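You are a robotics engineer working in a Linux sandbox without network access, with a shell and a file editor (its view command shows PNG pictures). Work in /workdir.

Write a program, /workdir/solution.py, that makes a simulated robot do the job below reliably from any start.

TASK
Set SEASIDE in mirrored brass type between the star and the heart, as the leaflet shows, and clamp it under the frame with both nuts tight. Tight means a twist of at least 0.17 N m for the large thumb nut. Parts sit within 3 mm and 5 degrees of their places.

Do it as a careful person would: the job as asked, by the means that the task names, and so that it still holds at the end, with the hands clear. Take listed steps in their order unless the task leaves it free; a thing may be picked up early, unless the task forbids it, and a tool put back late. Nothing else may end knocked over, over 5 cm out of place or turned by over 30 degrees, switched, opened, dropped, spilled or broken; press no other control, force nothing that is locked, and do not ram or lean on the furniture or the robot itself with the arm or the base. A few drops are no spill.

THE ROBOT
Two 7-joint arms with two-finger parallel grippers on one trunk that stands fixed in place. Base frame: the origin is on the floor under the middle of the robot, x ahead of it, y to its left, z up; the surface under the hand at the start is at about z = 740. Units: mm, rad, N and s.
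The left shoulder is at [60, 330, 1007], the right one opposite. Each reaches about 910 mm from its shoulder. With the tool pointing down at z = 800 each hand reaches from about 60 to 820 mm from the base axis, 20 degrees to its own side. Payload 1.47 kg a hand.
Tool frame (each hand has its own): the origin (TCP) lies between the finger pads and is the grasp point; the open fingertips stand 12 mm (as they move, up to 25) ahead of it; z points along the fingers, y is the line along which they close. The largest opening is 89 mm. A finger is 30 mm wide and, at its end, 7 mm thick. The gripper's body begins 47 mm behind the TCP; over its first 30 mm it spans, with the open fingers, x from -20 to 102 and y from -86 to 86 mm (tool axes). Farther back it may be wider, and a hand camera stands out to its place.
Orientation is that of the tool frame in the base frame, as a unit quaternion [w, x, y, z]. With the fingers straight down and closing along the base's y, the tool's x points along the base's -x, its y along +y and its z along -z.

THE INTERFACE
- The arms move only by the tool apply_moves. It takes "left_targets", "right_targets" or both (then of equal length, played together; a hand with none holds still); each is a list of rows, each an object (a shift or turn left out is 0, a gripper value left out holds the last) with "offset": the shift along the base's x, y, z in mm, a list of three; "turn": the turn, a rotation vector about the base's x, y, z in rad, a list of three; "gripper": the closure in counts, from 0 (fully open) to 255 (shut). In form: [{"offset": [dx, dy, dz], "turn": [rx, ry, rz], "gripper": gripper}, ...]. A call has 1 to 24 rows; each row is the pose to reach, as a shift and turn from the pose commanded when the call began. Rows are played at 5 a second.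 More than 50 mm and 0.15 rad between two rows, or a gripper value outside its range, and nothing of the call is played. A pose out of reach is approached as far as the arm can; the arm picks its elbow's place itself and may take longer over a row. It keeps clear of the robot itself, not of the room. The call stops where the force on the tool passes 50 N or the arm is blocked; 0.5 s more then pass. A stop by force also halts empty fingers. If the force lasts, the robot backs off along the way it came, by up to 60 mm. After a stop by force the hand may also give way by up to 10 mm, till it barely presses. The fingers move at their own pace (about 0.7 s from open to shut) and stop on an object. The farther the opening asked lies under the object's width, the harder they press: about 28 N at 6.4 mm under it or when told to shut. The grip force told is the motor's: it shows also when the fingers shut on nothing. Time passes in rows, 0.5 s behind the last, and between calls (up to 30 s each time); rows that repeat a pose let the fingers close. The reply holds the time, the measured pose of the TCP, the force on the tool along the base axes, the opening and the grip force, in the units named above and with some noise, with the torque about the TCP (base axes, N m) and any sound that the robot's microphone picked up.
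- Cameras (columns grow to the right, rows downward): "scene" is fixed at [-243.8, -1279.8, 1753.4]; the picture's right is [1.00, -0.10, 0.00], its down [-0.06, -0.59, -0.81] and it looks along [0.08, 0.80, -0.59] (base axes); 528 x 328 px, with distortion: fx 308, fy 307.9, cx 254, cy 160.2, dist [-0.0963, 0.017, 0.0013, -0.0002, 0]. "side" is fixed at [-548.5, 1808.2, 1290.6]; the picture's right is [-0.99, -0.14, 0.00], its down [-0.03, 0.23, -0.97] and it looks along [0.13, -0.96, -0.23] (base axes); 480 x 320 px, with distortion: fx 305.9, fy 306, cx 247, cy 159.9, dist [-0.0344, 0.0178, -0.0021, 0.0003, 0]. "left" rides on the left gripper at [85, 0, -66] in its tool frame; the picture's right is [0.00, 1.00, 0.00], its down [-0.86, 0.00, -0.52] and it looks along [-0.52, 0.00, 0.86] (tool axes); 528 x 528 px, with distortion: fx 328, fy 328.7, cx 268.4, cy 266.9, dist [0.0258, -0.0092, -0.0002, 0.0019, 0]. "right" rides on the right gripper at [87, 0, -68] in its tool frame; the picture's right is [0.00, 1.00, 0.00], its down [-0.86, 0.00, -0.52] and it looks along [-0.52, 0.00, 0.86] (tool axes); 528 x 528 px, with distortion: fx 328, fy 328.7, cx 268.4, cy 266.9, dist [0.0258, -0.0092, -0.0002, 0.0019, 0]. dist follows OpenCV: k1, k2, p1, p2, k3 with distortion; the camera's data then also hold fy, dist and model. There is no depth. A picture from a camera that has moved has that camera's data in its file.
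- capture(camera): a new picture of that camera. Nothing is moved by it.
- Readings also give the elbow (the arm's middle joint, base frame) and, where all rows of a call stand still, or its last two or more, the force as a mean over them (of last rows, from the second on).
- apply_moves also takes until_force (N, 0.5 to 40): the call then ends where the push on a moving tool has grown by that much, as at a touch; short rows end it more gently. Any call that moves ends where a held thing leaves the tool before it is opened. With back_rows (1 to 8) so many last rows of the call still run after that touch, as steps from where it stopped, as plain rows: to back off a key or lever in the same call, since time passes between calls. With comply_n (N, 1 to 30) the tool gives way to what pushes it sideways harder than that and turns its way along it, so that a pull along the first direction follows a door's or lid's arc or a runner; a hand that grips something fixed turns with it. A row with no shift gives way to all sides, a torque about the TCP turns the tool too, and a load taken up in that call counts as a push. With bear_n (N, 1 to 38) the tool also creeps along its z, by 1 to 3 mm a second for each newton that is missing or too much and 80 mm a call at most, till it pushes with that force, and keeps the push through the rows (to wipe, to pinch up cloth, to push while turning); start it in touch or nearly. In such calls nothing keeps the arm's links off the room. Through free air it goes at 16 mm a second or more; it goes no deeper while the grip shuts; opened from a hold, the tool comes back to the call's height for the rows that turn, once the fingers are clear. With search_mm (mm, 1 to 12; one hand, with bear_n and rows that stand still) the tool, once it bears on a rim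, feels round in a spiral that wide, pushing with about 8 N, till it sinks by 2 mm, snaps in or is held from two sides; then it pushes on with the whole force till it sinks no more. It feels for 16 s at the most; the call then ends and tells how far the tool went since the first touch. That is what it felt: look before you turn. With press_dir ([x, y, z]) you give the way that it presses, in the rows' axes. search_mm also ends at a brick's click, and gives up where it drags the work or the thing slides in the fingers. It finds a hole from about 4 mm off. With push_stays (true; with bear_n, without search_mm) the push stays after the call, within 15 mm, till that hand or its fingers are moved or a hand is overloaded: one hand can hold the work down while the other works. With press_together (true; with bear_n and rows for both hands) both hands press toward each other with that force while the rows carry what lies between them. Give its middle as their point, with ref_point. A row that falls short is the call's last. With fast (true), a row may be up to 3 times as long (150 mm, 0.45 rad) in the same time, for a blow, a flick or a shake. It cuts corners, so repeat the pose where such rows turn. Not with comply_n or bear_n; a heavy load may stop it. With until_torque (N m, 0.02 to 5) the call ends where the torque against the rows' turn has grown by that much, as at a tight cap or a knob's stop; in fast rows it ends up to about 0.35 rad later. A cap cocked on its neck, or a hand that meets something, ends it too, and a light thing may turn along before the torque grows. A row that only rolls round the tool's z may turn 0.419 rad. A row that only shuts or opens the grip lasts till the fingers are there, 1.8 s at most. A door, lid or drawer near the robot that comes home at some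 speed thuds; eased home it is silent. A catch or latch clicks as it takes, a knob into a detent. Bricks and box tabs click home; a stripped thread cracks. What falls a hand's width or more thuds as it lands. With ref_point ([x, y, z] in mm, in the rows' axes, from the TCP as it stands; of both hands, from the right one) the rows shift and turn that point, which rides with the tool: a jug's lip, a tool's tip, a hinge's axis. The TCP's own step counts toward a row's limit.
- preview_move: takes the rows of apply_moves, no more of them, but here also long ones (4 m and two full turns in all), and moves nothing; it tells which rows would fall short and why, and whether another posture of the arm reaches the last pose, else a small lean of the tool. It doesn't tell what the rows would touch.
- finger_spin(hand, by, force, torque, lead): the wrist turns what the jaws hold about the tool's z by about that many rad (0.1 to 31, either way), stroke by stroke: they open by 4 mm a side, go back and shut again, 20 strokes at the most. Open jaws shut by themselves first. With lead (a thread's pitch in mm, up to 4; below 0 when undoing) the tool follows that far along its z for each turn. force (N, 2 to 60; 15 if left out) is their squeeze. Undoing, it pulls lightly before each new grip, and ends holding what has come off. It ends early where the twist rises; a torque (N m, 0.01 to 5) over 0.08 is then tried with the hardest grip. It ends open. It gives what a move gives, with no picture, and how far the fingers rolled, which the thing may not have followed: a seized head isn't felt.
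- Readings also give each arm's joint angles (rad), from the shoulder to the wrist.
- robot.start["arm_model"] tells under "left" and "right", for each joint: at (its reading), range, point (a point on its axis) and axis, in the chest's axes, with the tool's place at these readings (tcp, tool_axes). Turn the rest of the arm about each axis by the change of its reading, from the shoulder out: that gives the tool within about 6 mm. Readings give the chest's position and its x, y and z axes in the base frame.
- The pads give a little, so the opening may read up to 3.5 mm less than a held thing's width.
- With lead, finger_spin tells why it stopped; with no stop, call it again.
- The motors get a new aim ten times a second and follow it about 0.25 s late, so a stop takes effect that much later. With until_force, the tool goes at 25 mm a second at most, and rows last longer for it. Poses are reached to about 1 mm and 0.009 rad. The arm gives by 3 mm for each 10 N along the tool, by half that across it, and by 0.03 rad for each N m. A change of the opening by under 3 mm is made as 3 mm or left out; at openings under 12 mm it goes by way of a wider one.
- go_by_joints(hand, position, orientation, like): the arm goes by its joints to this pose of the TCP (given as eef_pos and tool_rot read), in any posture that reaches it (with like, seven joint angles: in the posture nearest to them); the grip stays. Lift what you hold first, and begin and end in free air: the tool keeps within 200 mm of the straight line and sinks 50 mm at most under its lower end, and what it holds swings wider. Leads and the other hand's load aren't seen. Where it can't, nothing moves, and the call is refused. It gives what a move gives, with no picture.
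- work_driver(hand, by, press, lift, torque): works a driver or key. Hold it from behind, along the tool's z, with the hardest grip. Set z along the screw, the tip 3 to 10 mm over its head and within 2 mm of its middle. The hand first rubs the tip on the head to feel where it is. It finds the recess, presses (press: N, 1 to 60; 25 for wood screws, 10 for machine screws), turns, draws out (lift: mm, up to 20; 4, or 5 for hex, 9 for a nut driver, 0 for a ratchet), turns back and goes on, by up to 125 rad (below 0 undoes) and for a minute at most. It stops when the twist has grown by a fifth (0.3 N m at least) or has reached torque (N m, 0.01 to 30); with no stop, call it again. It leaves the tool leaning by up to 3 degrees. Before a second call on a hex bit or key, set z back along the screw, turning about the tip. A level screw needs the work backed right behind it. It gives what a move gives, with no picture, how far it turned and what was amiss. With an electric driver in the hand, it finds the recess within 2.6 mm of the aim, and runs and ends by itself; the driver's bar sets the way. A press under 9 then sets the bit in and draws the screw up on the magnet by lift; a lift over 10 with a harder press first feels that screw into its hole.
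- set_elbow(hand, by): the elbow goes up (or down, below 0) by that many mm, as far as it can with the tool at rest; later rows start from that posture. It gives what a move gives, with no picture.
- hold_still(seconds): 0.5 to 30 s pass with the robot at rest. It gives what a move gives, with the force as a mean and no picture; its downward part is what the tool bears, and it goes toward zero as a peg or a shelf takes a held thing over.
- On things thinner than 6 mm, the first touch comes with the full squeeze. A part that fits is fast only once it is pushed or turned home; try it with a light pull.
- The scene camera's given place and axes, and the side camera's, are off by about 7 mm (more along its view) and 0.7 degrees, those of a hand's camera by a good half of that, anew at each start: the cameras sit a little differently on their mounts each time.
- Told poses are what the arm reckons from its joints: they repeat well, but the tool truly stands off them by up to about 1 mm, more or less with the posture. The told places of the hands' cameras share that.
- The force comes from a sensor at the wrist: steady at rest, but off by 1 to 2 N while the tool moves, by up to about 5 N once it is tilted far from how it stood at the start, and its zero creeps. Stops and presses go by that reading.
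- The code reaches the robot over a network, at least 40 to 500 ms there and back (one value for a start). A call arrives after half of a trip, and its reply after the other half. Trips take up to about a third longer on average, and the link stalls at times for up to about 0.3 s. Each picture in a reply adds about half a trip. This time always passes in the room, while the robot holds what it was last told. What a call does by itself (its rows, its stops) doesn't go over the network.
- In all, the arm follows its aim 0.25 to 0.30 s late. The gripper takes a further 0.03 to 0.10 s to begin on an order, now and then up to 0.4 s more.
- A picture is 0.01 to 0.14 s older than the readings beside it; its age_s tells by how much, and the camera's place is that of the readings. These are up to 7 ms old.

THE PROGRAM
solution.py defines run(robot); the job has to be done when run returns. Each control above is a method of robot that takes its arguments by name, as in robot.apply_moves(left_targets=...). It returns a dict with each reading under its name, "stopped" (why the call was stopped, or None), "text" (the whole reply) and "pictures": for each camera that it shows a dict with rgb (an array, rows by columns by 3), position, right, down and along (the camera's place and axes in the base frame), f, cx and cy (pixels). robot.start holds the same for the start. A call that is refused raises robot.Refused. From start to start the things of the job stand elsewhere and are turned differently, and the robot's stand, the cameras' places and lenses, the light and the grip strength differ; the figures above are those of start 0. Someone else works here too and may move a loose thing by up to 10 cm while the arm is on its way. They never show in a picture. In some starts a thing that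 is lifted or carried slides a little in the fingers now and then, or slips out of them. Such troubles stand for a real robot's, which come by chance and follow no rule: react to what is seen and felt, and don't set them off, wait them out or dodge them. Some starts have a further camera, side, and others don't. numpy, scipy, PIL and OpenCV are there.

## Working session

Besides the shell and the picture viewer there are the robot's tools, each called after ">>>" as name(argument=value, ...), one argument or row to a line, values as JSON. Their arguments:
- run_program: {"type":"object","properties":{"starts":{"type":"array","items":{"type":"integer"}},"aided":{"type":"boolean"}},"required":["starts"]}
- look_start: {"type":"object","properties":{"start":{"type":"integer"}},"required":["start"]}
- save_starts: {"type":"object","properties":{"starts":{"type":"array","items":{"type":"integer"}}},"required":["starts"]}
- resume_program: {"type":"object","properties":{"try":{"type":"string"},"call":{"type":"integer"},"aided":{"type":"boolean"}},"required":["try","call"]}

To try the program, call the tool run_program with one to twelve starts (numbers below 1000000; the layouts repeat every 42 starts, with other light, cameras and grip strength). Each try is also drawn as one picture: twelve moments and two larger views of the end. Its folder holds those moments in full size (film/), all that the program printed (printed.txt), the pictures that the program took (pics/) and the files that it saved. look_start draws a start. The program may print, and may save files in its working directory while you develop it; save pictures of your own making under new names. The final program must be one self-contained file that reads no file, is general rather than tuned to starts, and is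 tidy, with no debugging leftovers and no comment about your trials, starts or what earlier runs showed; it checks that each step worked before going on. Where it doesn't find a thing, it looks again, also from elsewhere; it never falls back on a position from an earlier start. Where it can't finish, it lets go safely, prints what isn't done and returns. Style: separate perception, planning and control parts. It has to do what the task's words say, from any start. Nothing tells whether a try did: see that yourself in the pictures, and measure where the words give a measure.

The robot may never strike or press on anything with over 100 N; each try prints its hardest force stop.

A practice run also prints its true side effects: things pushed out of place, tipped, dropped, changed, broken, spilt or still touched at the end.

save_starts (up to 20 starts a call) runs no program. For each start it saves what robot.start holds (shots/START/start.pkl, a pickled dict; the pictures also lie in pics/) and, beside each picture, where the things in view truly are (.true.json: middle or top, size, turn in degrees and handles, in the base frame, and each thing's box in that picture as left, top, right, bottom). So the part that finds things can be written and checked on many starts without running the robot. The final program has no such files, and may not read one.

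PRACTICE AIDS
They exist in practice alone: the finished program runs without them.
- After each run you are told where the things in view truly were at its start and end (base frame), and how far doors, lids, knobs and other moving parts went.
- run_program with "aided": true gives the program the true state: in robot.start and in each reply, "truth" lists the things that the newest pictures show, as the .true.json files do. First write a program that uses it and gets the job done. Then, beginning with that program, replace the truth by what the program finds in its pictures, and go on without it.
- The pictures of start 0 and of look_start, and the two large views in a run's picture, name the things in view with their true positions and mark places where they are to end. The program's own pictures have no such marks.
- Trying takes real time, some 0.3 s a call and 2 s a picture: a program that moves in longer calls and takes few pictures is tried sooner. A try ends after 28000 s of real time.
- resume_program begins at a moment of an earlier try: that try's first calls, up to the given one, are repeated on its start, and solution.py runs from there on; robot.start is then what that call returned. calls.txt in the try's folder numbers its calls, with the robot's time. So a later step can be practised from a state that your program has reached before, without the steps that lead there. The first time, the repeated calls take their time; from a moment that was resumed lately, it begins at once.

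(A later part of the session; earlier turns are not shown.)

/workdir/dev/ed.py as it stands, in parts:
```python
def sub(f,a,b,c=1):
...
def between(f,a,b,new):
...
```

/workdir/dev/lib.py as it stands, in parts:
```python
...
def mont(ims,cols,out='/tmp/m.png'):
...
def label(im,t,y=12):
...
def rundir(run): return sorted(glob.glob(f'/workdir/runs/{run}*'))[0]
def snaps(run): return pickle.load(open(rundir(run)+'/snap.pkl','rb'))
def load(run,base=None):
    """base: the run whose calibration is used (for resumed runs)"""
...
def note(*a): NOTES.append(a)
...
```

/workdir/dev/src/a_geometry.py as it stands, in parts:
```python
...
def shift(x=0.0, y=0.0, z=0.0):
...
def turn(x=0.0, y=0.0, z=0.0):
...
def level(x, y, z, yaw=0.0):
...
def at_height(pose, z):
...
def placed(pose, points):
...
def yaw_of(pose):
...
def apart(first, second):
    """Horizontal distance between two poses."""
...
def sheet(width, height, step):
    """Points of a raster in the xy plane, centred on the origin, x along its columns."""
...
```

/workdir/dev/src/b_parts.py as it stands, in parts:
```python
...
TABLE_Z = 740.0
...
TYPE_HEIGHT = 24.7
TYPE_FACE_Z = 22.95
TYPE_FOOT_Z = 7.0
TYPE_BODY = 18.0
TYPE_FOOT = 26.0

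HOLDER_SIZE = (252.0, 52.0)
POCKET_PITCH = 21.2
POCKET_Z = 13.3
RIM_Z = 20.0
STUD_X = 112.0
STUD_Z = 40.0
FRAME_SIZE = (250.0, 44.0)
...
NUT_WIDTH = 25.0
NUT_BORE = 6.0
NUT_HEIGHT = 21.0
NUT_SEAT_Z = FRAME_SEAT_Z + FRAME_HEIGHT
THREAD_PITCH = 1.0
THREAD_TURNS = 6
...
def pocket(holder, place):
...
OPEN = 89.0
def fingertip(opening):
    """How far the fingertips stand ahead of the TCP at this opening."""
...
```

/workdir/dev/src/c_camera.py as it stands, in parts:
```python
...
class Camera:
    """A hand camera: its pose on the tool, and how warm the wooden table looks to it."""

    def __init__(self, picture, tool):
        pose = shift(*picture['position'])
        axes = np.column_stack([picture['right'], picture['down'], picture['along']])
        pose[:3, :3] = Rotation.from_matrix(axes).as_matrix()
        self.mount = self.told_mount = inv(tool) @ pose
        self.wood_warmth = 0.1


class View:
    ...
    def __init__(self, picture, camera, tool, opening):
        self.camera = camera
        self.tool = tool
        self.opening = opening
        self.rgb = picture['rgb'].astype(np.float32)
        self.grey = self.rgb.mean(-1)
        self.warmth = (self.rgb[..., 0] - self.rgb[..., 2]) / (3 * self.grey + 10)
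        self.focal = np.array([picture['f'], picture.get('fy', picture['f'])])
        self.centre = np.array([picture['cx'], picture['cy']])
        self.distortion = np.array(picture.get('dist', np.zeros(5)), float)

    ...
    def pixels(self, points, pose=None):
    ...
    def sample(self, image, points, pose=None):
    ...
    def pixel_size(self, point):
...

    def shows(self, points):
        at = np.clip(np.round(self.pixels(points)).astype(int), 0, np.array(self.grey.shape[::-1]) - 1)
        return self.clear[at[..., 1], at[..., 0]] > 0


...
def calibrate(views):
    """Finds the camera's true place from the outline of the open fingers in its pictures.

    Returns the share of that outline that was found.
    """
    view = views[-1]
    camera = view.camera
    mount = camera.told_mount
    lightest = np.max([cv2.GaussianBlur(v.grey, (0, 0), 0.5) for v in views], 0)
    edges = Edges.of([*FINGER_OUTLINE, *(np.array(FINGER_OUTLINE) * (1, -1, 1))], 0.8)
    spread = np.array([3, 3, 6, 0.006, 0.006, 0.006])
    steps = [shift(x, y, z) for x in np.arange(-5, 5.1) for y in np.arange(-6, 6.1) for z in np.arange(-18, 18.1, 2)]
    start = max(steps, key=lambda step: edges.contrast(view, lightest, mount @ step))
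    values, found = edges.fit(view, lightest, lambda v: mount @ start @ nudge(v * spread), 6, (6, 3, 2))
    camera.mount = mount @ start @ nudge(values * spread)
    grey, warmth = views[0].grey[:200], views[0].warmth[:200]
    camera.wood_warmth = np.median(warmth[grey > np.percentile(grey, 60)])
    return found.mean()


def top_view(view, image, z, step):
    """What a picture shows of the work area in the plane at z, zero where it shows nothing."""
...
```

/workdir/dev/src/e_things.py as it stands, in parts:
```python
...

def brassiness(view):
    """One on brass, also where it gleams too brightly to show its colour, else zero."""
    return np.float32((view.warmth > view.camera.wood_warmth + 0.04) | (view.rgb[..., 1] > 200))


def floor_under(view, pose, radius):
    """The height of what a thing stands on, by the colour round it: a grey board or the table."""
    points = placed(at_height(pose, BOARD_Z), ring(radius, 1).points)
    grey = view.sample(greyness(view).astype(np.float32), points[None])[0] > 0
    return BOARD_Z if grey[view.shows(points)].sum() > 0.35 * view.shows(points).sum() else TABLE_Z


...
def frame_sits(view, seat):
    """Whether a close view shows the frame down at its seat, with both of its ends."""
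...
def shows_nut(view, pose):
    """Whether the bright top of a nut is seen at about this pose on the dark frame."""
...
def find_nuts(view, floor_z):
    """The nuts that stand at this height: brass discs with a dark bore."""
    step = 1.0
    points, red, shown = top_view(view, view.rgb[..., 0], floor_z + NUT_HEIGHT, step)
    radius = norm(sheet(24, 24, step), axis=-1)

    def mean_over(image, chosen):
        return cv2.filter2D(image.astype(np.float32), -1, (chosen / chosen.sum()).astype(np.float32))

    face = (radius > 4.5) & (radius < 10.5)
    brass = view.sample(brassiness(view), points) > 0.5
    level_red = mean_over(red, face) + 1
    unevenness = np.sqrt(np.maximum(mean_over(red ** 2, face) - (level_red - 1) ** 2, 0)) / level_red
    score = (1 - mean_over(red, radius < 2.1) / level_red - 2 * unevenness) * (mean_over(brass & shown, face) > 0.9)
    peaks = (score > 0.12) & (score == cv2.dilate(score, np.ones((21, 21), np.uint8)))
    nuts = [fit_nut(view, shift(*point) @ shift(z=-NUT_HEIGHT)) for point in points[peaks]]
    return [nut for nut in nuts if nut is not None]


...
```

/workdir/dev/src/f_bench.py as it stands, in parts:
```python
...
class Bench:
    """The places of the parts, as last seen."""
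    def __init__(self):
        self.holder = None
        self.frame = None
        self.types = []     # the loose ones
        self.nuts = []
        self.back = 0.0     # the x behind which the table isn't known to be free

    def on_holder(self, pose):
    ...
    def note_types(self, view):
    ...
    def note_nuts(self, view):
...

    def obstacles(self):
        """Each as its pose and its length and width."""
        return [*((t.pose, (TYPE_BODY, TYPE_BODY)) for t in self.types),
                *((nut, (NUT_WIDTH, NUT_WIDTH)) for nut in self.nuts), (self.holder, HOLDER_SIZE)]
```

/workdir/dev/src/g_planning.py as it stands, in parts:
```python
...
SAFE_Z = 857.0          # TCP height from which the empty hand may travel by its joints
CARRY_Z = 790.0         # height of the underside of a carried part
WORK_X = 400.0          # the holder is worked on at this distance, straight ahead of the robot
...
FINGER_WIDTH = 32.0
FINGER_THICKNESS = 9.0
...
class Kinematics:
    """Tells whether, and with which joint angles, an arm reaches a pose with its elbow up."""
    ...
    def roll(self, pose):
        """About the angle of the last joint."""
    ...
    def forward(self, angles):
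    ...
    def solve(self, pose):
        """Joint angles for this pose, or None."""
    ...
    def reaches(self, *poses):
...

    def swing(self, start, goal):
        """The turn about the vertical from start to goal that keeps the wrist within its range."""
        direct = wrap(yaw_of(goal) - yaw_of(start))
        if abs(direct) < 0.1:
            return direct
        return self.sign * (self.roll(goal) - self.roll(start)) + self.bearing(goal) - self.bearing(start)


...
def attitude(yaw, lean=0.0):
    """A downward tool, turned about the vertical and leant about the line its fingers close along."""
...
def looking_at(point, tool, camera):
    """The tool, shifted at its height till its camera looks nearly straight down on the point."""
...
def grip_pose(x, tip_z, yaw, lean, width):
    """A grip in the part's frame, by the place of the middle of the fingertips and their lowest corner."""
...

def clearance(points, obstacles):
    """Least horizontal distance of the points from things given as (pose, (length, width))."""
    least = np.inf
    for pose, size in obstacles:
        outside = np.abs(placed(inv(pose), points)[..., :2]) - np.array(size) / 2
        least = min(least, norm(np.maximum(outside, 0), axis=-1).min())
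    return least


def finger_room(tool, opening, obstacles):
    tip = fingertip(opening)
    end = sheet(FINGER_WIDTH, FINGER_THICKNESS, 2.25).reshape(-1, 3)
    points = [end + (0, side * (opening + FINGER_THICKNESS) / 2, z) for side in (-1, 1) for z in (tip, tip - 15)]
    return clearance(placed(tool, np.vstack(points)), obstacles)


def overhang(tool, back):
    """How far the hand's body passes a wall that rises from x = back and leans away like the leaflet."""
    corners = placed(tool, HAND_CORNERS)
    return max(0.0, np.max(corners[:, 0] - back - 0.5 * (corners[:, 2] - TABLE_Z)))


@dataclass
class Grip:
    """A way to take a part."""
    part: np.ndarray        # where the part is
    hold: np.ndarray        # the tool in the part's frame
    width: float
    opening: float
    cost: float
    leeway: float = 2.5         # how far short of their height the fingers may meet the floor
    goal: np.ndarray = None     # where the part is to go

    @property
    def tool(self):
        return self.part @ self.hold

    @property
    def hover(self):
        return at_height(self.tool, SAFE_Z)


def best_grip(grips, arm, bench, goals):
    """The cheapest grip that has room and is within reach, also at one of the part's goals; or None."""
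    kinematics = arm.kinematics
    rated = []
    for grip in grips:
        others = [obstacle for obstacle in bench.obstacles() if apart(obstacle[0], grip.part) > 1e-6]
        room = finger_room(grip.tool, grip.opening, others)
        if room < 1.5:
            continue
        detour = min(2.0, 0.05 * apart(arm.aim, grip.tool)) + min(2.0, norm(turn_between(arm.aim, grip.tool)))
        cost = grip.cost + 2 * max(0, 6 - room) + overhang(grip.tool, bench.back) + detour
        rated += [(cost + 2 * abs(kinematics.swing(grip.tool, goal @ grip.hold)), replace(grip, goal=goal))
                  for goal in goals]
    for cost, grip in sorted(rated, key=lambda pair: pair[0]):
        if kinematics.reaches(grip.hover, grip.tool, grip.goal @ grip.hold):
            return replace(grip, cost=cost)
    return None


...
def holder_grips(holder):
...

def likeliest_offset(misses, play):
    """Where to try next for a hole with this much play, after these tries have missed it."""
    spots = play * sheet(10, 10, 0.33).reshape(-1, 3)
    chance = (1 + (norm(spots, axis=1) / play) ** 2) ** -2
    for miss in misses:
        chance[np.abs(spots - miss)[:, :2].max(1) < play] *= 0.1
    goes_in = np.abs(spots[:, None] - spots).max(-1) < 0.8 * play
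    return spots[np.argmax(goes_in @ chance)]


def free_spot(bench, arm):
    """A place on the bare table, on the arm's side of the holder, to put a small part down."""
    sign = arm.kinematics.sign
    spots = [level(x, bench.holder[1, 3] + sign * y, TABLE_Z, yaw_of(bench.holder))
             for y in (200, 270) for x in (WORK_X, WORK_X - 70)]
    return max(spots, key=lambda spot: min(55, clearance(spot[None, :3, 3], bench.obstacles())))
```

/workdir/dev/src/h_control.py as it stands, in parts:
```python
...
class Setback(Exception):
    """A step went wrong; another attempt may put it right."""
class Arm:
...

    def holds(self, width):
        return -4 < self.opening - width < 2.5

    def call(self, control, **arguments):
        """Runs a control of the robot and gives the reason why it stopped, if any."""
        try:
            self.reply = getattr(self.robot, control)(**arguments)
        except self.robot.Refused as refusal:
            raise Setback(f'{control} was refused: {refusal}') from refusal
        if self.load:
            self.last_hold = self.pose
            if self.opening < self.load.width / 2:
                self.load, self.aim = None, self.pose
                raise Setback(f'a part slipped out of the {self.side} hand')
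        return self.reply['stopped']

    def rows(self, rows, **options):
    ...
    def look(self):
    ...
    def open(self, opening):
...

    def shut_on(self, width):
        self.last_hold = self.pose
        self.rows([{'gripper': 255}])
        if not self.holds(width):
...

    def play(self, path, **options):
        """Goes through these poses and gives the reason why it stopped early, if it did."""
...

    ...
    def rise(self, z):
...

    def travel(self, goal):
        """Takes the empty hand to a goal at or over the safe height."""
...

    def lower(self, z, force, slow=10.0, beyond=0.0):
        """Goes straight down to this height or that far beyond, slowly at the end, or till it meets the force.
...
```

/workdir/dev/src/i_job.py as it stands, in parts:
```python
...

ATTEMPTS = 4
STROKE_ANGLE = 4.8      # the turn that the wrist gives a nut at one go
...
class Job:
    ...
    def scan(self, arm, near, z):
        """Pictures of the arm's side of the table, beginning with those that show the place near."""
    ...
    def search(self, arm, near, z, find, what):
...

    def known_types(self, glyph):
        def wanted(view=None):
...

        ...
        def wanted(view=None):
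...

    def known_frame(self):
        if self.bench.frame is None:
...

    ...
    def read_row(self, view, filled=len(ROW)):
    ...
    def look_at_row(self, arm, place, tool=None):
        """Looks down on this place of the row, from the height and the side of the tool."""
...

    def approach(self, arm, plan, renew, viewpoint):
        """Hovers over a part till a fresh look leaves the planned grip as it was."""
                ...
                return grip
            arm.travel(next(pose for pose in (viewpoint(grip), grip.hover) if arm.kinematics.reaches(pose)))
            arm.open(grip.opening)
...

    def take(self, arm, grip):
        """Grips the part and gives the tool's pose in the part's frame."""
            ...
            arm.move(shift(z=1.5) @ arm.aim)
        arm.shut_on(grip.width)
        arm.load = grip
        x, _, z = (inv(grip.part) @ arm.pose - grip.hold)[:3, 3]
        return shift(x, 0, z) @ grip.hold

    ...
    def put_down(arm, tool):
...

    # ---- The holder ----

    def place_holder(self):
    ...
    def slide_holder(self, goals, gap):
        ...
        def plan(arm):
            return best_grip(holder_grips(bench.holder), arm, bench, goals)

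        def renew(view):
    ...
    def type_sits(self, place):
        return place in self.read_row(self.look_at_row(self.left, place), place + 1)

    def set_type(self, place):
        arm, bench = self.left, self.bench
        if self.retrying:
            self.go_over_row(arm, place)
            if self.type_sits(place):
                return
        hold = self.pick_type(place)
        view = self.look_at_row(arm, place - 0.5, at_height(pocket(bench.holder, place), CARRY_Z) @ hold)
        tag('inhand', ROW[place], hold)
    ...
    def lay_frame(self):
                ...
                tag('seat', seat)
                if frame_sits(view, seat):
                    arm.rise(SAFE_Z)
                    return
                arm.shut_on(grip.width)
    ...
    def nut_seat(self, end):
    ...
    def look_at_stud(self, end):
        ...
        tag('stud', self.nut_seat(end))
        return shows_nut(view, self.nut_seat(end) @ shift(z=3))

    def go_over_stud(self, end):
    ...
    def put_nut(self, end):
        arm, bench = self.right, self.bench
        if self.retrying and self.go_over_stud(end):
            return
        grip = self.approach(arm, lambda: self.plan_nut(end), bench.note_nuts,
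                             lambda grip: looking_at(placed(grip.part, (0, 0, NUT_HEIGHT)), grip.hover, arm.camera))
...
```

```bash
cd /workdir/dev && cat > /tmp/b.py <<'E'
from lib import *
L=pickle.load(open(rundir('024_start21')+'/log.pkl','rb'))
for e in L:
    if e['n'] in (24,26,27,28,32): print(e['n'],[l for l in e['reply']['text'].split('\n') if l.startswith(('left_j','left hand','left j'))])
V=load('024_start21'); ims=[]
for v in V.values():
    for t in v.truth or []:
        if 'heart' in t['name'] and t.get('tilt',0)>5:
            c=v.pixels(np.array(t['centre'],float)).astype(int)
            if 30<c[0]<498 and 30<c[1]<450:
                x0=int(np.clip(c[0]-40,0,448));y0=int(np.clip(c[1]-40,0,448))
                ims.append(label(cv2.resize(v.rgb[y0:y0+80,x0:x0+80],None,fx=3,fy=3,interpolation=cv2.INTER_CUBIC),f"{v.n} t{t['tilt']} y{t['yaw']}"))
mont(ims[:12],6)
E
./py /tmp/b.py; awk '$2>=16 && $2<=21' ../runs/024_start21/trace.txt | cut -c1-200;  awk '$2>=130 && $2<=145' ../runs/024_start21/trace.txt | cut -c1-200 | head -20
```

```text
24 ['left_joint angles: [0.384, 0.969, -0.052, 1.166, 0.049, 1.007, 2.902]', "left joints allow a turn about the tool's z of: [6.283, -0.349]"]
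26 ['left_joint angles: [1.114, 0.284, -0.436, 2.388, 0.239, 0.499, 3.061]', "left joints allow a turn about the tool's z of: [6.283, -0.524]"]
27 ['left_joint angles: [2.04, 1.515, -1.562, 2.269, 1.527, 1.531, 3.054]', 'left hand out of reach, approached as far as the arm can: row 13 (row 13: joint 7 at its end (1 is at the shoulder); short by 1.0 mm and 0.07 rad)', "left joints allow a turn about the tool's z of: [6.109, 0.0]"]
28 ['left_joint angles: [2.035, 1.627, -1.604, 2.267, 1.588, 1.639, 3.049]', 'left hand out of reach, approached as far as the arm can: row 1 (row 1: joint 7 at its end (1 is at the shoulder); short by 1.0 mm and 0.052 rad)', "left joints allow a turn about the tool's z of: [6.109, 0.0]"]
32 ['left_joint angles: [2.035, 1.555, -1.578, 2.267, 1.552, 1.573, 3.049]', 'left hand out of reach, approached as far as the arm can: row 1 (row 1: joint 7 at its end (1 is at the shoulder); short by 9.0 mm and 0.0 rad)', "left joints allow a turn about the tool's z of: [6.109, 0.0]"]
T 17 brown carton left bottom flap(388.0, -750.0, 750.0) yNone tNone
# 17 plan <698.6 99.1 740.0|0.0 0.0 147.8> <0.0 -0.0 25.3|180.0 0.0 -0.0> 72 4.60
. 18 go_by_joints l  37.8 [698.3, 99.2, 856.4] F [0.4, 0.2, -0.1] w 88.8 0.1  
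. 19 apply_moves l  38.9 [698.2, 99.2, 856.4] F [0.3, 0.1, -0.1] w 72.0 0.1  
T 21 letter f type(783.0, 277.0, 760.0) y-91.0 t0; title stamp leaflet(972.0, 54.0, 873.0) y-92.0 t0
# 21 holder <698.0 97.4 740.0|0.0 0.0 147.8> 0.88
# 21 plan <698.0 97.4 740.0|0.0 0.0 147.8> <0.0 -0.0 25.3|180.0 0.0 -0.0> 72 2.10
# 130 plan <520.9 188.7 740.0|0.0 0.0 179.6> <7.0 0.0 34.5|180.0 0.0 180.0> 30 7.11
. 131 go_by_joints l  216.1 [456.3, 192.5, 857.0] F [0.4, 0.0, -0.2] w 88.4 0.0  
. 132 apply_moves l  217.3 [456.3, 192.5, 857.1] F [0.2, 0.1, -0.1] w 30.4 0.1  
# 134 plan <519.3 187.1 740.0|0.0 0.0 178.5> <7.0 0.0 34.5|180.0 0.0 180.0> 30 5.09
. 135 apply_moves l  220.8 [512.2, 187.6, 857.0] F [0.4, -0.3, -0.5] w 30.4 0.0  
. 136 apply_moves l {'until_force': 5} 225.1 [512.2, 187.1, 774.2] F [0.6, 0.3, -0.5] w 30.4 0.0  
. 137 apply_moves l  226.3 [512.1, 187.2, 774.2] F [0.4, 0.2, -0.3] w 18.0 28.0  
. 138 apply_moves l  227.6 [512.0, 187.4, 823.9] F [0.3, 0.1, -1.2] w 18.0 28.2  
. 139 apply_moves l  229.2 [470.3, 105.6, 824.5] F [0.5, 0.0, -0.3] w 0.0 19.5 row 5: the held thing left the tool 
# 139 SETBACK set_type [0] a part slipped out of the left hand
. 140 apply_moves l  230.3 [470.4, 105.9, 824.5] F [0.4, 0.1, -0.2] w 10.0 0.1  
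. 141 apply_moves l  231.4 [470.1, 105.9, 857.4] F [0.2, 0.2, -0.3] w 10.0 0.0  
# 141 snapshot set_type 0
. 142 go_by_joints l  232.9 [402.4, -82.5, 857.0] F [0.4, -0.7, -0.7] w 10.0 0.1  
. 143 apply_moves l  234.0 [404.1, -15.0, 857.0] F [0.3, 0.2, -0.2] w 10.0 0.1  
T 145 heart type(465.0, 101.0, 751.0) y149.0 t104
# 145 pockets <401.4 2.9 740.0|0.0 0.0 90.6> 1.00
# 145 row
```

View /tmp/m.png

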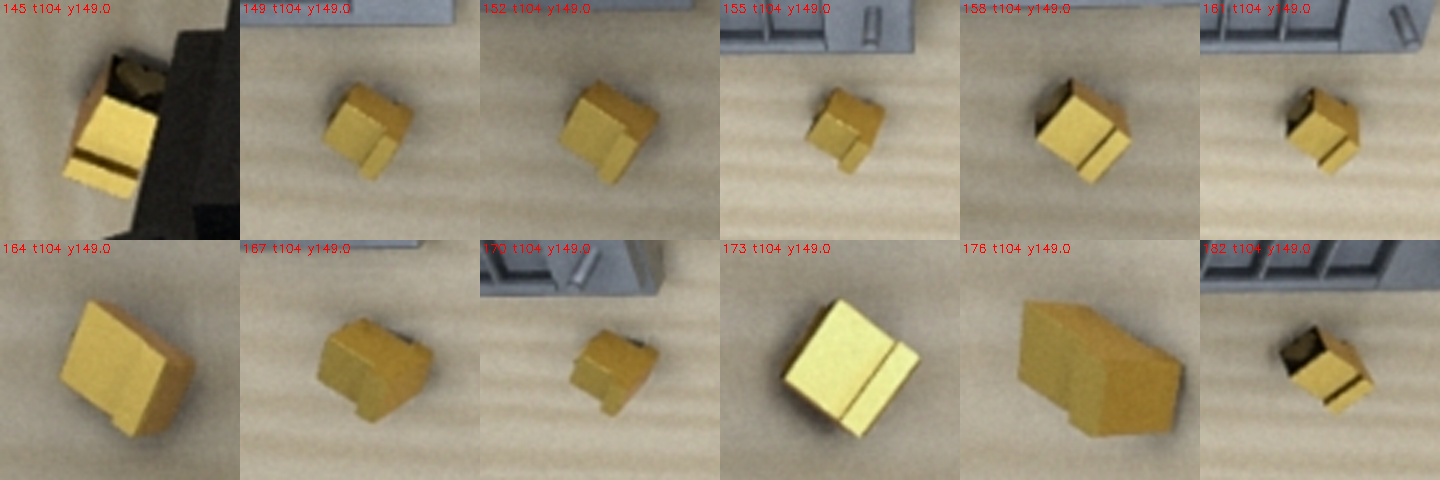

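```bash
cd /workdir/dev && cat > /tmp/b.py <<'E'
from lib import *
ims=[]
for run in ['024_start21','024_start18','024_start20']:
    V=load(run); acc=np.zeros((700,500,3)); w=np.zeros((700,500))
    pts=placed(shift(550,0,740),sheet(998,1398,2))[:700,:500]
    for v in list(V.values())[:12 if run[-2:]!='21' else 40]:
        if v.tool[2,3]<950: continue
        s=v.shows(pts)/v.pixel_size(pts)**4; acc+=v.sample(v.rgb,pts)*s[...,None]; w+=s
    im=np.ascontiguousarray((acc/(w[...,None]+1e-9))[::-1]).astype(np.uint8)
    for x in range(100,1000,100): cv2.line(im,((x-50)//2,0),((x-50)//2,8),(255,0,0)); cv2.putText(im,str(x),((x-50)//2-10,20),0,0.35,(255,0,0))
    ims.append(im)
mont(ims,3)
st=pickle.load(open(rundir('024_start21')+'/log.pkl','rb'))[0]['reply']
K=Kinematics(st,'left'); print(K.limits)
for x,y in((370,220),(370,300),(330,220)):
  for yaw in (-120,-90,-60,-30):
    T=level(x,y,768,radians(yaw))@turn(y=radians(-75))@attitude(pi)
    a=K.solve(T)
    print(x,y,yaw,None if a is None else (a.round(2),K.forward(a)[1][3:].round(0).tolist()), K.solve(level(x,y,857,radians(yaw))@attitude(pi)))
E
./py /tmp/b.py
```

```text
[[-2.97 -1.94 -2.97  0.03 -2.97 -1.58 -2.97]
 [ 2.97  1.98  2.97  3.08  2.97  3.03  2.97]]
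370 220 -120 (array([-0.22,  0.69,  0.  ,  2.12,  0.79,  1.54, -2.89]), [[281.0, 379.0, 1200.0], [464.0, 419.0, 903.0], [464.0, 419.0, 903.0], [442.0, 345.0, 807.0]]) [ 0.34 -0.3   0.    2.7  -0.    0.75 -1.75]
370 220 -90 None [ 0.34 -0.3   0.    2.7  -0.    0.75 -1.23]
370 220 -60 None [ 0.34 -0.3   0.    2.7  -0.    0.75 -0.71]
370 220 -30 None [ 0.34 -0.3   0.    2.7  -0.    0.75 -0.18]
370 300 -120 (array([-0.4 ,  0.73,  0.  ,  2.01,  0.63,  1.63, -2.91]), [[277.0, 421.0, 1190.0], [464.0, 499.0, 903.0], [464.0, 499.0, 903.0], [442.0, 425.0, 807.0]]) [ 0.1  -0.37  0.    2.75 -0.    0.76 -2.  ]
370 300 -90 (array([-0.57,  0.58,  0.  ,  2.35,  0.97,  1.42, -2.96]), [[233.0, 440.0, 1223.0], [357.0, 519.0, 904.0], [357.0, 519.0, 904.0], [370.0, 445.0, 807.0]]) [ 0.1  -0.37  0.    2.75 -0.    0.76 -1.47]
370 300 -60 None [ 0.1  -0.37  0.    2.75 -0.    0.76 -0.95]
370 300 -30 None [ 0.1  -0.37  0.    2.75 -0.    0.76 -0.43]
330 220 -120 (array([-0.23,  0.62,  0.  ,  2.26,  0.78,  1.49, -2.95]), [[268.0, 379.0, 1215.0], [427.0, 417.0, 904.0], [427.0, 417.0, 904.0], [402.0, 345.0, 807.0]]) [ 0.39 -0.45  0.    2.81 -0.    0.78 -1.71]
330 220 -90 None [ 0.39 -0.45  0.    2.81 -0.    0.78 -1.18]
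330 220 -60 None [ 0.39 -0.45  0.    2.81 -0.    0.78 -0.66]
330 220 -30 None [ 0.39 -0.45  0.    2.81 -0.    0.78 -0.14]
```

View /tmp/m.png

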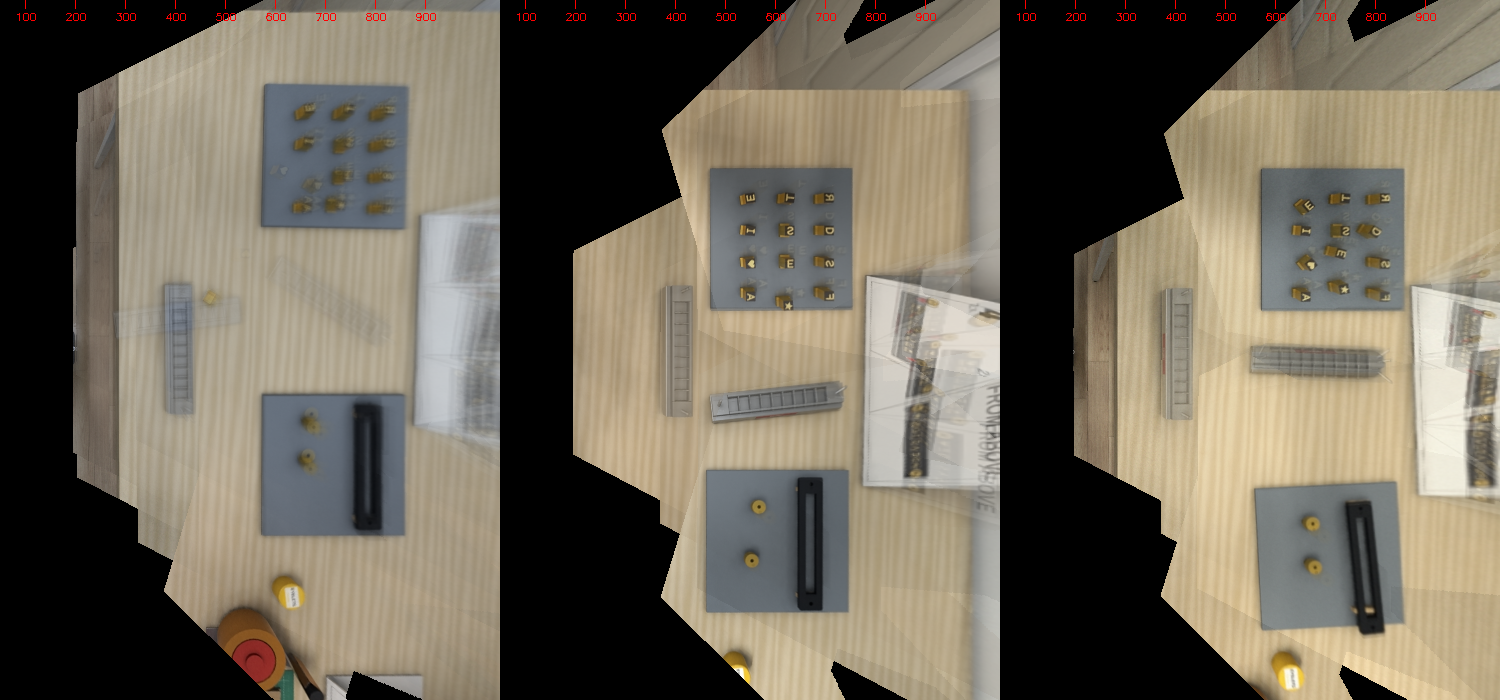

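```bash
cd /workdir/dev && cp -r src /tmp/src_before_stray && python3 - <<'E'
from ed import *
# ---------- parts
sub('b_parts.py',"""HOLDER_SIZE = (252.0, 52.0)
""","""HOLDER_SIZE = (252.0, 52.0)
RIM_SIZE = (248.0, 36.0)
""")
sub('b_parts.py',"""NUT_HEIGHT = 21.0
""","""NUT_HEIGHT = 21.0
NUT_SHANK = (14.0, 12.0)    # width and height
""")
sub('b_parts.py',"""@dataclass
class Type:
    glyph: str
    pose: np.ndarray
    score: float

""",'''@dataclass
class Type:
    glyph: str
    pose: np.ndarray
    score: float


def box(length, width, low, high):
    return np.array([(x * length / 2, y * width / 2, z) for x in (-1, 1) for y in (-1, 1) for z in (low, high)])


def cylinder(width, low, high):
    angles = np.linspace(0, 2 * pi, 20, endpoint=False)
    return np.array([(width / 2 * np.cos(a), width / 2 * np.sin(a), z) for a in angles for z in (low, high)])


@dataclass
class Shape:
    """A small brass part, as convex pieces."""
    pieces: list
    width: float
    rests: list         # the ways it can come to rest: its tilt toward x, and its turn about its own axis
    dark_face: np.ndarray = None

    def resting(self, tilt, spin):
        """Its pose at such a rest on the plane z = 0, with its middle over the origin."""
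        pose = turn(y=tilt) @ turn(z=spin)
        corners = placed(pose, np.vstack(self.pieces))
        low, high = corners.min(0), corners.max(0)
        return shift(*-(low + high)[:2] / 2, -low[2]) @ pose


TYPE_SHAPE = Shape([box(TYPE_BODY, TYPE_BODY, 0, TYPE_FACE_Z), box(TYPE_BODY, TYPE_FOOT, 0, TYPE_FOOT_Z)], TYPE_BODY,
                   radians([(0, 0), (90, 0), (104, 90), (180, 90)]), box(TYPE_BODY, TYPE_BODY, *[TYPE_FACE_Z] * 2))
NUT_SHAPE = Shape([cylinder(NUT_WIDTH, NUT_SHANK[1], NUT_HEIGHT), cylinder(NUT_SHANK[0], 0, NUT_SHANK[1])], NUT_WIDTH,
                  radians([(0, 0), (65, 0), (90, 0), (180, 0)]))

''')
# ---------- camera
sub('c_camera.py',"and how warm the wooden table looks to it","and how warm and yellow the wooden table looks to it")
sub('c_camera.py',"        self.wood_warmth = 0.1\n","        self.wood_warmth = self.wood_yellowness = None\n")
sub('c_camera.py',"        self.focal = np.array","        self.yellowness = (self.rgb[..., 1] - self.rgb[..., 2]) / (3 * self.grey + 10)\n        self.focal = np.array")
sub('c_camera.py',"""    grey, warmth = views[0].grey[:200], views[0].warmth[:200]
    camera.wood_warmth = np.median(warmth[grey > np.percentile(grey, 60)])
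""","""    table = views[0].grey[:200] > np.percentile(views[0].grey[:200], 60)
    camera.wood_warmth = np.median(views[0].warmth[:200][table])
    camera.wood_yellowness = np.median(views[0].yellowness[:200][table])
""")
sub('c_camera.py',"""    def shows(self, points):""","""    def silhouette(self, pieces):
        \"\"\"The pixels that these convex sets of points cover.\"\"\"
        mask = np.zeros(self.grey.shape, np.uint8)
        for points in pieces:
            cv2.fillConvexPoly(mask, cv2.convexHull(np.int32(8 * self.pixels(points))), 1, shift=3)
        return mask > 0

    def shows(self, points):""")
# ---------- things
between('e_things.py','def brassiness(view):','def floor_under','''def is_brass(view):
    return cv2.blur(view.yellowness, (3, 3)) > view.camera.wood_yellowness + 0.035


''')
sub('e_things.py',"    brass = view.sample(brassiness(view), points) > 0.5\n","    gleams = view.rgb[..., 1] > 200\n    brass = view.sample(np.float32(is_brass(view) | gleams), points) > 0.5\n")
open('src/e_things.py','a').write('''

def find_strays(view, known, z):
    """The places, at this height, of patches of brass of a part's size outside the known pieces."""
    unknown = is_brass(view) & ~cv2.dilate(np.uint8(view.silhouette(known)), np.ones((7, 7))).astype(bool)
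    points, patches, shown = top_view(view, np.float32(unknown), z, 1.0)
    patches = cv2.morphologyEx(np.uint8(patches > 0.5), cv2.MORPH_CLOSE, np.ones((3, 3)))
    patches = cv2.morphologyEx(patches, cv2.MORPH_OPEN, np.ones((4, 4)))
    plain = cv2.erode(np.uint8(shown & (view.pixel_size(points) < 1.25)), np.ones((7, 7))) > 0
    count, labels, sizes, _ = cv2.connectedComponentsWithStats(patches)
    return [points[labels == k].mean(0) for k in range(1, count)
            if sizes[k, 4] > 130 and max(sizes[k, 2:4]) < 46 and plain[labels == k].all()]


def fit_resting(views, shape, point):
    """How a part rests on the table near this point: the level pose under it, and its tilt toward that pose's x."""
    darks = [view.grey < 0.3 * np.median(view.grey[:300]) for view in views]
    solids = [is_brass(view) | dark for view, dark in zip(views, darks)]

    def misfit(rest, under):
        pose = under @ shape.resting(*rest)
        count = 0
        for view, solid, dark in zip(views, solids, darks):
            wrong = 2 * (view.silhouette([placed(pose, piece) for piece in shape.pieces]) ^ solid).view(np.uint8)
            if shape.dark_face is not None:
                faces_camera = placed(inv(pose), view.pose[:3, 3])[2] > shape.dark_face[0, 2]
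                wrong += view.silhouette([placed(pose, shape.dark_face)] * int(faces_camera)) ^ dark
            count += np.vdot(wrong, view.clear)
        return count

    def refined(rest, under):
        for step in (3, 3, 1.5, 1.5, 0.7, 0.7):
            for move in np.diag([step, step, 0, 0.05 * step])[[0, 1, 3]]:
                under = min((under @ level(*sign * move) for sign in (0, -1, 1)), key=lambda u: misfit(rest, u))
        return rest, under

    turns = [level(*point[:2], TABLE_Z, yaw) for yaw in radians(np.arange(0, 360, 20))]
    fits = [refined(rest, under) for rest in shape.rests for under in sorted(turns, key=lambda u: misfit(rest, u))[:3]]
    (tilt, _), under = min(fits, key=lambda fit: misfit(*fit))
    note('resting', np.degrees(tilt), under, [int(misfit(*fit) - misfit((tilt, _), under)) for fit in fits])
    return under, tilt
''')
# ---------- bench
sub('f_bench.py',"""        self.back = 0.0     # the x behind which the table isn't known to be free
""","""        self.filled = 0     # how many types are set
        self.framed = False
        self.screwed = set()    # the ends of the holder that have their nut
        self.back = 0.0     # the x behind which the table isn't known to be free
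""")
between('f_bench.py','    def obstacles(self):',None,'''    def brass_parts(self):
        """Each as its pose and its shape."""
        return [*((t.pose, TYPE_SHAPE) for t in self.types),
                *((nut, NUT_SHAPE) for nut in self.nuts),
                *((pocket(self.holder, place), TYPE_SHAPE) for place in range(self.filled)),
                *((self.holder @ shift(end * STUD_X, 0, NUT_SEAT_Z + rise), NUT_SHAPE)
                  for end in self.screwed for rise in (0, THREAD_TURNS * THREAD_PITCH))]

    def strays(self, view):
        """The places of brass parts that neither stand free nor sit where they belong."""
        known = [placed(pose, piece) for pose, shape in self.brass_parts() for piece in shape.pieces]
        low, high = (find_strays(view, known, TABLE_Z + z) for z in (15, STUD_Z))
        places = [p for p in high if self.on_holder(shift(*p))]
        places += [p for p in low if p[0] < self.back + 40 and all(norm(p[:2] - q[:2]) > 35 for q in places)]
        note('strays', places)
        return places

    def obstacles(self):
        """Each as its pose and its length, width and height."""
        pieces = [(pose, piece) for pose, shape in self.brass_parts() for piece in shape.pieces]
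        pieces += [(self.holder, box(*HOLDER_SIZE, 0, POCKET_Z)), (self.holder, box(*RIM_SIZE, 0, RIM_Z))]
        pieces += [(self.holder @ shift(end * STUD_X), cylinder(NUT_BORE, 0, STUD_Z)) for end in (-1, 1)]
        if self.framed:
            pieces.append((self.holder, box(*FRAME_SIZE, 0, NUT_SEAT_Z)))
        return [(pose, piece.max(0) * (2, 2, 1)) for pose, piece in pieces]
''')
# ---------- planning
between('g_planning.py','def clearance(points, obstacles):','def overhang','''def clearance(points, obstacles):
    """Least horizontal distance of the points from those obstacles that reach up to them."""
    least, lowest = np.inf, points[:, 2].min()
    for pose, size in obstacles:
        if pose[2, 3] + size[2] > lowest - 1.2:
            outside = np.abs((points - pose[:3, 3]) @ pose[:3, :2]) - size[:2] / 2
            least = min(least, norm(np.maximum(outside, 0), axis=-1).min())
    return least


def finger_room(grip, obstacles):
    """How far from the obstacles the fingers stay while they come down and shut."""
    tip = fingertip(grip.width)
    across = np.linspace(grip.width / 2, grip.opening / 2 + FINGER_THICKNESS, 6)
    x, y, z = np.meshgrid(np.linspace(-0.5, 0.5, 11) * FINGER_WIDTH, np.r_[-across, across], (tip, tip - 15))
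    return clearance(placed(grip.tool, np.c_[x.ravel(), y.ravel(), z.ravel()]), obstacles)


''')
sub('g_planning.py',"""    goal: np.ndarray = None     # where the part is to go
""","""    excess: float = 2.5         # how much wider the part may turn out to be
    goal: np.ndarray = None     # where the part is to go
""")
sub('g_planning.py',"""    rated = []
    for grip in grips:
        others = [obstacle for obstacle in bench.obstacles() if apart(obstacle[0], grip.part) > 1e-6]
        room = finger_room(grip.tool, grip.opening, others)
""","""    obstacles = bench.obstacles()
    rated = []
    for grip in grips:
        room = finger_room(grip, [other for other in obstacles if 1e-6 < apart(other[0], grip.part) < 200])
""")
sub('g_planning.py',"""    def swing(self, start, goal):""","""    def slides(self, start, goal):
        \"\"\"Whether the wrist stays within its range on a straight way without a turn.\"\"\"
        rolls = self.roll(start), self.roll(goal)
        return np.abs(rolls).max() < self.limits[1, -1] - 0.1 and np.ptp(rolls) < pi

    def swing(self, start, goal):""")
sub('g_planning.py',"def likeliest_offset(",'''def grabbing_grips(point, floor_z):
    """Grips on a part that lies there in any way, as low as the things under it allow."""
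    heights = [floor_z, *(TABLE_Z + z - 1.5 for z in (POCKET_Z, RIM_Z, NUT_SEAT_Z, POCKET_Z + TYPE_HEIGHT, STUD_Z))]
    return [Grip(level(*point[:2], z, yaw), grip_pose(x, 3, 0, radians(lean), 16), 16, opening,
                 2 * (z - floor_z) + abs(x) + abs(lean) + 0.5 * (50 - opening), leeway=12, excess=22)
            for z in heights for yaw in radians(np.arange(0, 360, 30))
            for x, lean in ((0, 0), (-9, 0), (9, 0), (-15, 0), (15, 0), (0, -18)) for opening in (50, 40)]


STEEPEST_LEAN = radians(75)


def righting_grips(under, tilt, shape):
    """Grips that have the camera on the side of a lying part's top, so that the hand can lean far over."""
    x = 7 if tilt > radians(150) else 12.5
    return [Grip(under @ turn(z=yaw), grip_pose(x, 2, pi, 0, shape.width), shape.width, shape.width + 16,
                 100 * abs(yaw), excess=9) for yaw in (0, -0.12, 0.12, -0.24, 0.24)]


def likeliest_offset(''')
between('g_planning.py','def free_spot(bench, arm):',None,'''def free_spot(bench, arm):
    """A place on the bare table, on the arm's side of the holder, to put a small part down.

    It is turned so that the hand has room and reach to lean toward its -x.
    """
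    sign = arm.kinematics.sign
    spots = [level(WORK_X - 50, sign * y, TABLE_Z, sign * radians(-120)) for y in (195, 255, 315)]

    def room(spot):
        under_hand = placed(spot, sheet(180, 60, 10).reshape(-1, 3) - (60, 0, 0))
        return min(20, clearance(under_hand, bench.obstacles()))

    return max(spots, key=room)
''')
# ---------- control
between('h_control.py','    def holds(self, width):','    def call(','')
between('h_control.py','    def shut_on(self, width):','    def play(','''    def shut_on(self, width, excess=2.5):
        self.last_hold = self.pose
        self.rows([{'gripper': 255}])
        if not -4 < self.opening - width < excess:
            raise Setback(f'the {self.side} hand missed its grip')

''')
# ---------- job
sub('i_job.py',"ATTEMPTS = 4","ATTEMPTS = 7")
sub('i_job.py',"        arm.shut_on(grip.width)\n        arm.load = grip\n        x, _, z","        arm.shut_on(grip.width, grip.excess)\n        arm.load = grip\n        x, _, z")
sub('i_job.py',"""            return best_grip(holder_grips(bench.holder), arm, bench, goals)
""","""            drawn_out = level(WORK_X, gap, TABLE_Z, yaw_of(bench.holder))
            grips = [grip for grip in holder_grips(bench.holder) if arm.kinematics.slides(grip.tool, drawn_out @ grip.hold)]
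            return best_grip(grips, arm, bench, goals)
""")
sub('i_job.py',"    # ---- The holder ----\n",'''    # ---- Parts that have fallen ----

    def note_parts(self, arm, view):
        self.bench.note_types(view)
        self.bench.note_nuts(view)

    def look_down_on(self, arm, point):
        """A close picture of this place, and the stray part that it shows there, if any."""
        sign = arm.kinematics.sign
        arm.travel(arm.reachable(looking_at(point, shift(z=SAFE_Z + 20) @ attitude(sign * yaw, lean), arm.camera)
                                 for lean in (0, -0.3) for yaw in (0, 0.5, -0.5, 1)))
        arm.open(OPEN)
        view = arm.look()
        self.note_parts(arm, view)
        strays = [stray for stray in self.bench.strays(view) if norm(stray[:2] - point[:2]) < 50]
        return view, min(strays, key=lambda stray: norm(stray - point), default=None)

    def gather(self, arm, view):
        """Takes any stray part that this picture shows to the bare table, and stands it up there."""
        bench = self.bench
        self.note_parts(arm, view)
        for point in bench.strays(view):
            close, point = self.look_down_on(arm, point)
            if point is None:
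                continue
            grips = grabbing_grips(point, floor_under(close, shift(*point), 26))
            grip = self.chosen(grips, arm, [free_spot(bench, arm)])
            arm.travel(grip.hover)
            hold = self.take(arm, grip)
            arm.rise(SAFE_Z)
            self.put_down(arm, grip.goal @ hold)
            self.stand_up(arm, grip.goal)

    def stand_up(self, arm, spot):
        shape = TYPE_SHAPE if arm is self.left else NUT_SHAPE
        for _ in range(5):
            above, point = self.look_down_on(arm, placed(spot, (0, 0, 15)))
            if point is None:
                return
            arm.move(arm.aim @ shift(x=80))
            under, tilt = fit_resting([above, arm.look()], shape, point)
            if not tilt:
                return
            spot = free_spot(self.bench, arm)
            grip = self.chosen(righting_grips(under, tilt, shape), arm, [spot])
            arm.travel(grip.hover)
            hold = self.take(arm, grip)
            tipped = spot @ shift(z=12) @ turn(y=-min(tilt, STEEPEST_LEAN)) @ shift(z=-12) @ hold
            arm.rise(CARRY_Z + 20)
            arm.move(at_height(spot @ hold, CARRY_Z + 20))
            arm.move(at_height(tipped, CARRY_Z + 20), angle_step=0.1)
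            arm.lower(tipped[2, 3], force=4, slow=14, beyond=4)
            arm.open(grip.opening)
            arm.rise(SAFE_Z)
            arm.move(at_height(spot @ hold, SAFE_Z))
        raise Setback('a fallen part does not stand up')

    def tidy_up(self, arm):
        """After a setback: looks for fallen parts where the hand last held one, and on the holder."""
        for near in (arm.last_hold, self.bench.holder):
            self.gather(arm, next(self.scan(arm, near[:2, 3], 980)))

    # ---- The holder ----
''')
sub('i_job.py',"    def approach(self, arm, plan, renew, viewpoint):",'''    def chosen(self, grips, arm, goals):
        grip = best_grip(grips, arm, self.bench, goals)
        if grip is None:
            raise Setback('no grip has room and is within reach')
        note('chosen', grip.part, grip.hold, grip.opening, grip.cost)
        return grip

    def approach(self, arm, plan, renew, viewpoint):''')
sub('i_job.py',"arm.travel(next(pose for pose in (viewpoint(grip), grip.hover) if arm.kinematics.reaches(pose)))","arm.travel(arm.reachable([viewpoint(grip), grip.hover]))")
sub('h_control.py',"    def travel(self, goal):",'''    def reachable(self, poses):
        for pose in poses:
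            if self.kinematics.reaches(pose):
                return pose
        raise Setback(f'a place is out of reach of the {self.side} hand')

    def travel(self, goal):''')
between('i_job.py','    def known_types(self, glyph):','    def known_frame','''    def known(self, arm, wanted, what):
        """What is known of the wanted loose parts, after a search if need be."""
        def find(view):
            self.note_parts(arm, view)
            if not wanted() and self.bench.holder is not None:
                self.gather(arm, view)
            return wanted() or None
        return wanted() or self.search(arm, arm.last_hold[:2, 3], 980, find, what)

    def known_types(self, glyph):
        return self.known(self.left, lambda: [t for t in self.bench.types if t.glyph == glyph], f'the {glyph} type')

    def known_nuts(self):
        return self.known(self.right, lambda: self.bench.nuts, 'a nut')

''')
sub('i_job.py',"""        return place in self.read_row(self.look_at_row(self.left, place), place + 1)
""","""        sits = place in self.read_row(self.look_at_row(self.left, place), place + 1)
        self.bench.filled = place + sits
        return sits
""")
sub('i_job.py',"""            if self.type_sits(place):
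                return
        hold""","""            if self.type_sits(place):
                return
            self.tidy_up(arm)
        hold""")
sub('i_job.py',"""                if frame_sits(view, seat):
""","""                if frame_sits(view, seat):
                    bench.framed = True
""")
sub('i_job.py',"""        if self.retrying and self.go_over_stud(end):
            return
""","""        if self.retrying:
            if self.go_over_stud(end):
                return
            self.tidy_up(arm)
""")
sub('i_job.py',"""        return shows_nut(view, self.nut_seat(end) @ shift(z=3))
""","""        has_nut = shows_nut(view, self.nut_seat(end) @ shift(z=3))
        (self.bench.screwed.add if has_nut else self.bench.screwed.discard)(end)
        return has_nut
""")
E
cat > /tmp/b.py <<'E'
from lib import *
import time
# false strays in ordinary scan views, and true ones
for run,base in [('024_start21',0),('023_start18',0),('023_start19',0),('023_start22',0),('024_start24',0),('024_start20',0),('021_start12',0),('021_start17',0)]:
    V=load(run); S=snaps(run) if run[:3]!='023' else {}
    b=Bench(); b.back=850; b.holder=level(200,0,740,pi/2); out=[]
    for v in V.values():
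        ks=[k for k in S if k<=v.n]
        if ks:
            o=S[max(ks)][2]; h=o['bench'][2]['holder']; st=o['steps'][0]
            if h is not None: b.holder=h
            if st[1]=='set_type': b.filled=st[2]
            if st[1] in('lay_frame','put_nut','tighten'): b.filled=9
            if st[1:] ==('put_nut',1): b.screwed={-1,1}
            if st[1]=='tighten': b.screwed={-1,1}
        if v.tool[2,3]<900 or v.tool[2,3]>1040: continue
        b.note_types(v); b.note_nuts(v); t=time.time(); s=b.strays(v)
        out.append((v.n,[p.round().astype(int).tolist() for p in s]))
    print(run,len(out),[o for o in out if o[1]][:12],len(b.nuts),'%.2f'%(time.time()-t))
E
./py /tmp/b.py
```

```text
024_start21 29 [(149, [[467, 103, 755]]), (152, [[467, 103, 755]]), (158, [[467, 102, 755]]), (164, [[468, 103, 755]]), (167, [[466, 107, 755]]), (173, [[467, 102, 755]]), (176, [[467, 107, 755]])] 2 0.30
023_start18 8 [(45, [[491, -219, 755]]), (60, [[491, -220, 755]]), (75, [[491, -218, 755], [399, -180, 755]])] 3 0.25
023_start19 8 [(45, [[465, -107, 755]]), (75, [[384, -178, 755], [463, -107, 755]])] 3 0.27
023_start22 8 [(45, [[424, -253, 755]]), (60, [[424, -253, 755]]), (75, [[425, -249, 755], [451, -129, 755]])] 2 0.32
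024_start24 10 [(93, [[462, -10, 755]])] 2 0.26
024_start20 8 [] 2 0.30
021_start12 67 [(39, [[305, 25, 755]]), (352, [[757, -332, 755]]), (361, [[759, -332, 755]]), (418, [[756, -331, 755]]), (427, [[755, -333, 755]]), (484, [[756, -332, 755]]), (493, [[755, -333, 755]])] 0 0.42
021_start17 74 [(115, [[449, 54, 755]]), (118, [[426, 49, 780]]), (394, [[227, -306, 755]]), (400, [[711, -402, 755]]), (406, [[585, -541, 755]]), (430, [[227, 0, 755]]), (460, [[227, -262, 755]]), (466, [[711, -402, 755]]), (496, [[228, -1, 755]]), (532, [[711, -402, 755]])] 2 0.36
```

```bash
cd /workdir/dev && cat > /tmp/b.py <<'E'
from lib import *
ims=[]
for run,L in [('024_start24',[(93,(462,-10))]),('021_start12',[(39,(305,25)),(352,(757,-332))]),('021_start17',[(115,(449,54)),(118,(449,54)),(394,(227,-306)),(400,(711,-402)),(406,(585,-541)),(430,(227,0))])]:
    V=load(run)
    for n,p in L:
        v=V[n]; c=v.pixels(np.array([*p,755.])).astype(int); x0=int(np.clip(c[0]-60,0,408));y0=int(np.clip(c[1]-60,0,408))
        ims.append(label(cv2.resize(v.rgb[y0:y0+120,x0:x0+120],None,fx=2,fy=2),f'{run} {n}'))
        ims.append(cv2.resize(np.clip((cv2.blur(v.yellowness,(3,3))-v.camera.wood_yellowness)[y0:y0+120,x0:x0+120]*1500,0,255),None,fx=2,fy=2))
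mont(ims,6)
E
./py /tmp/b.py
```

```text
(no output)
```

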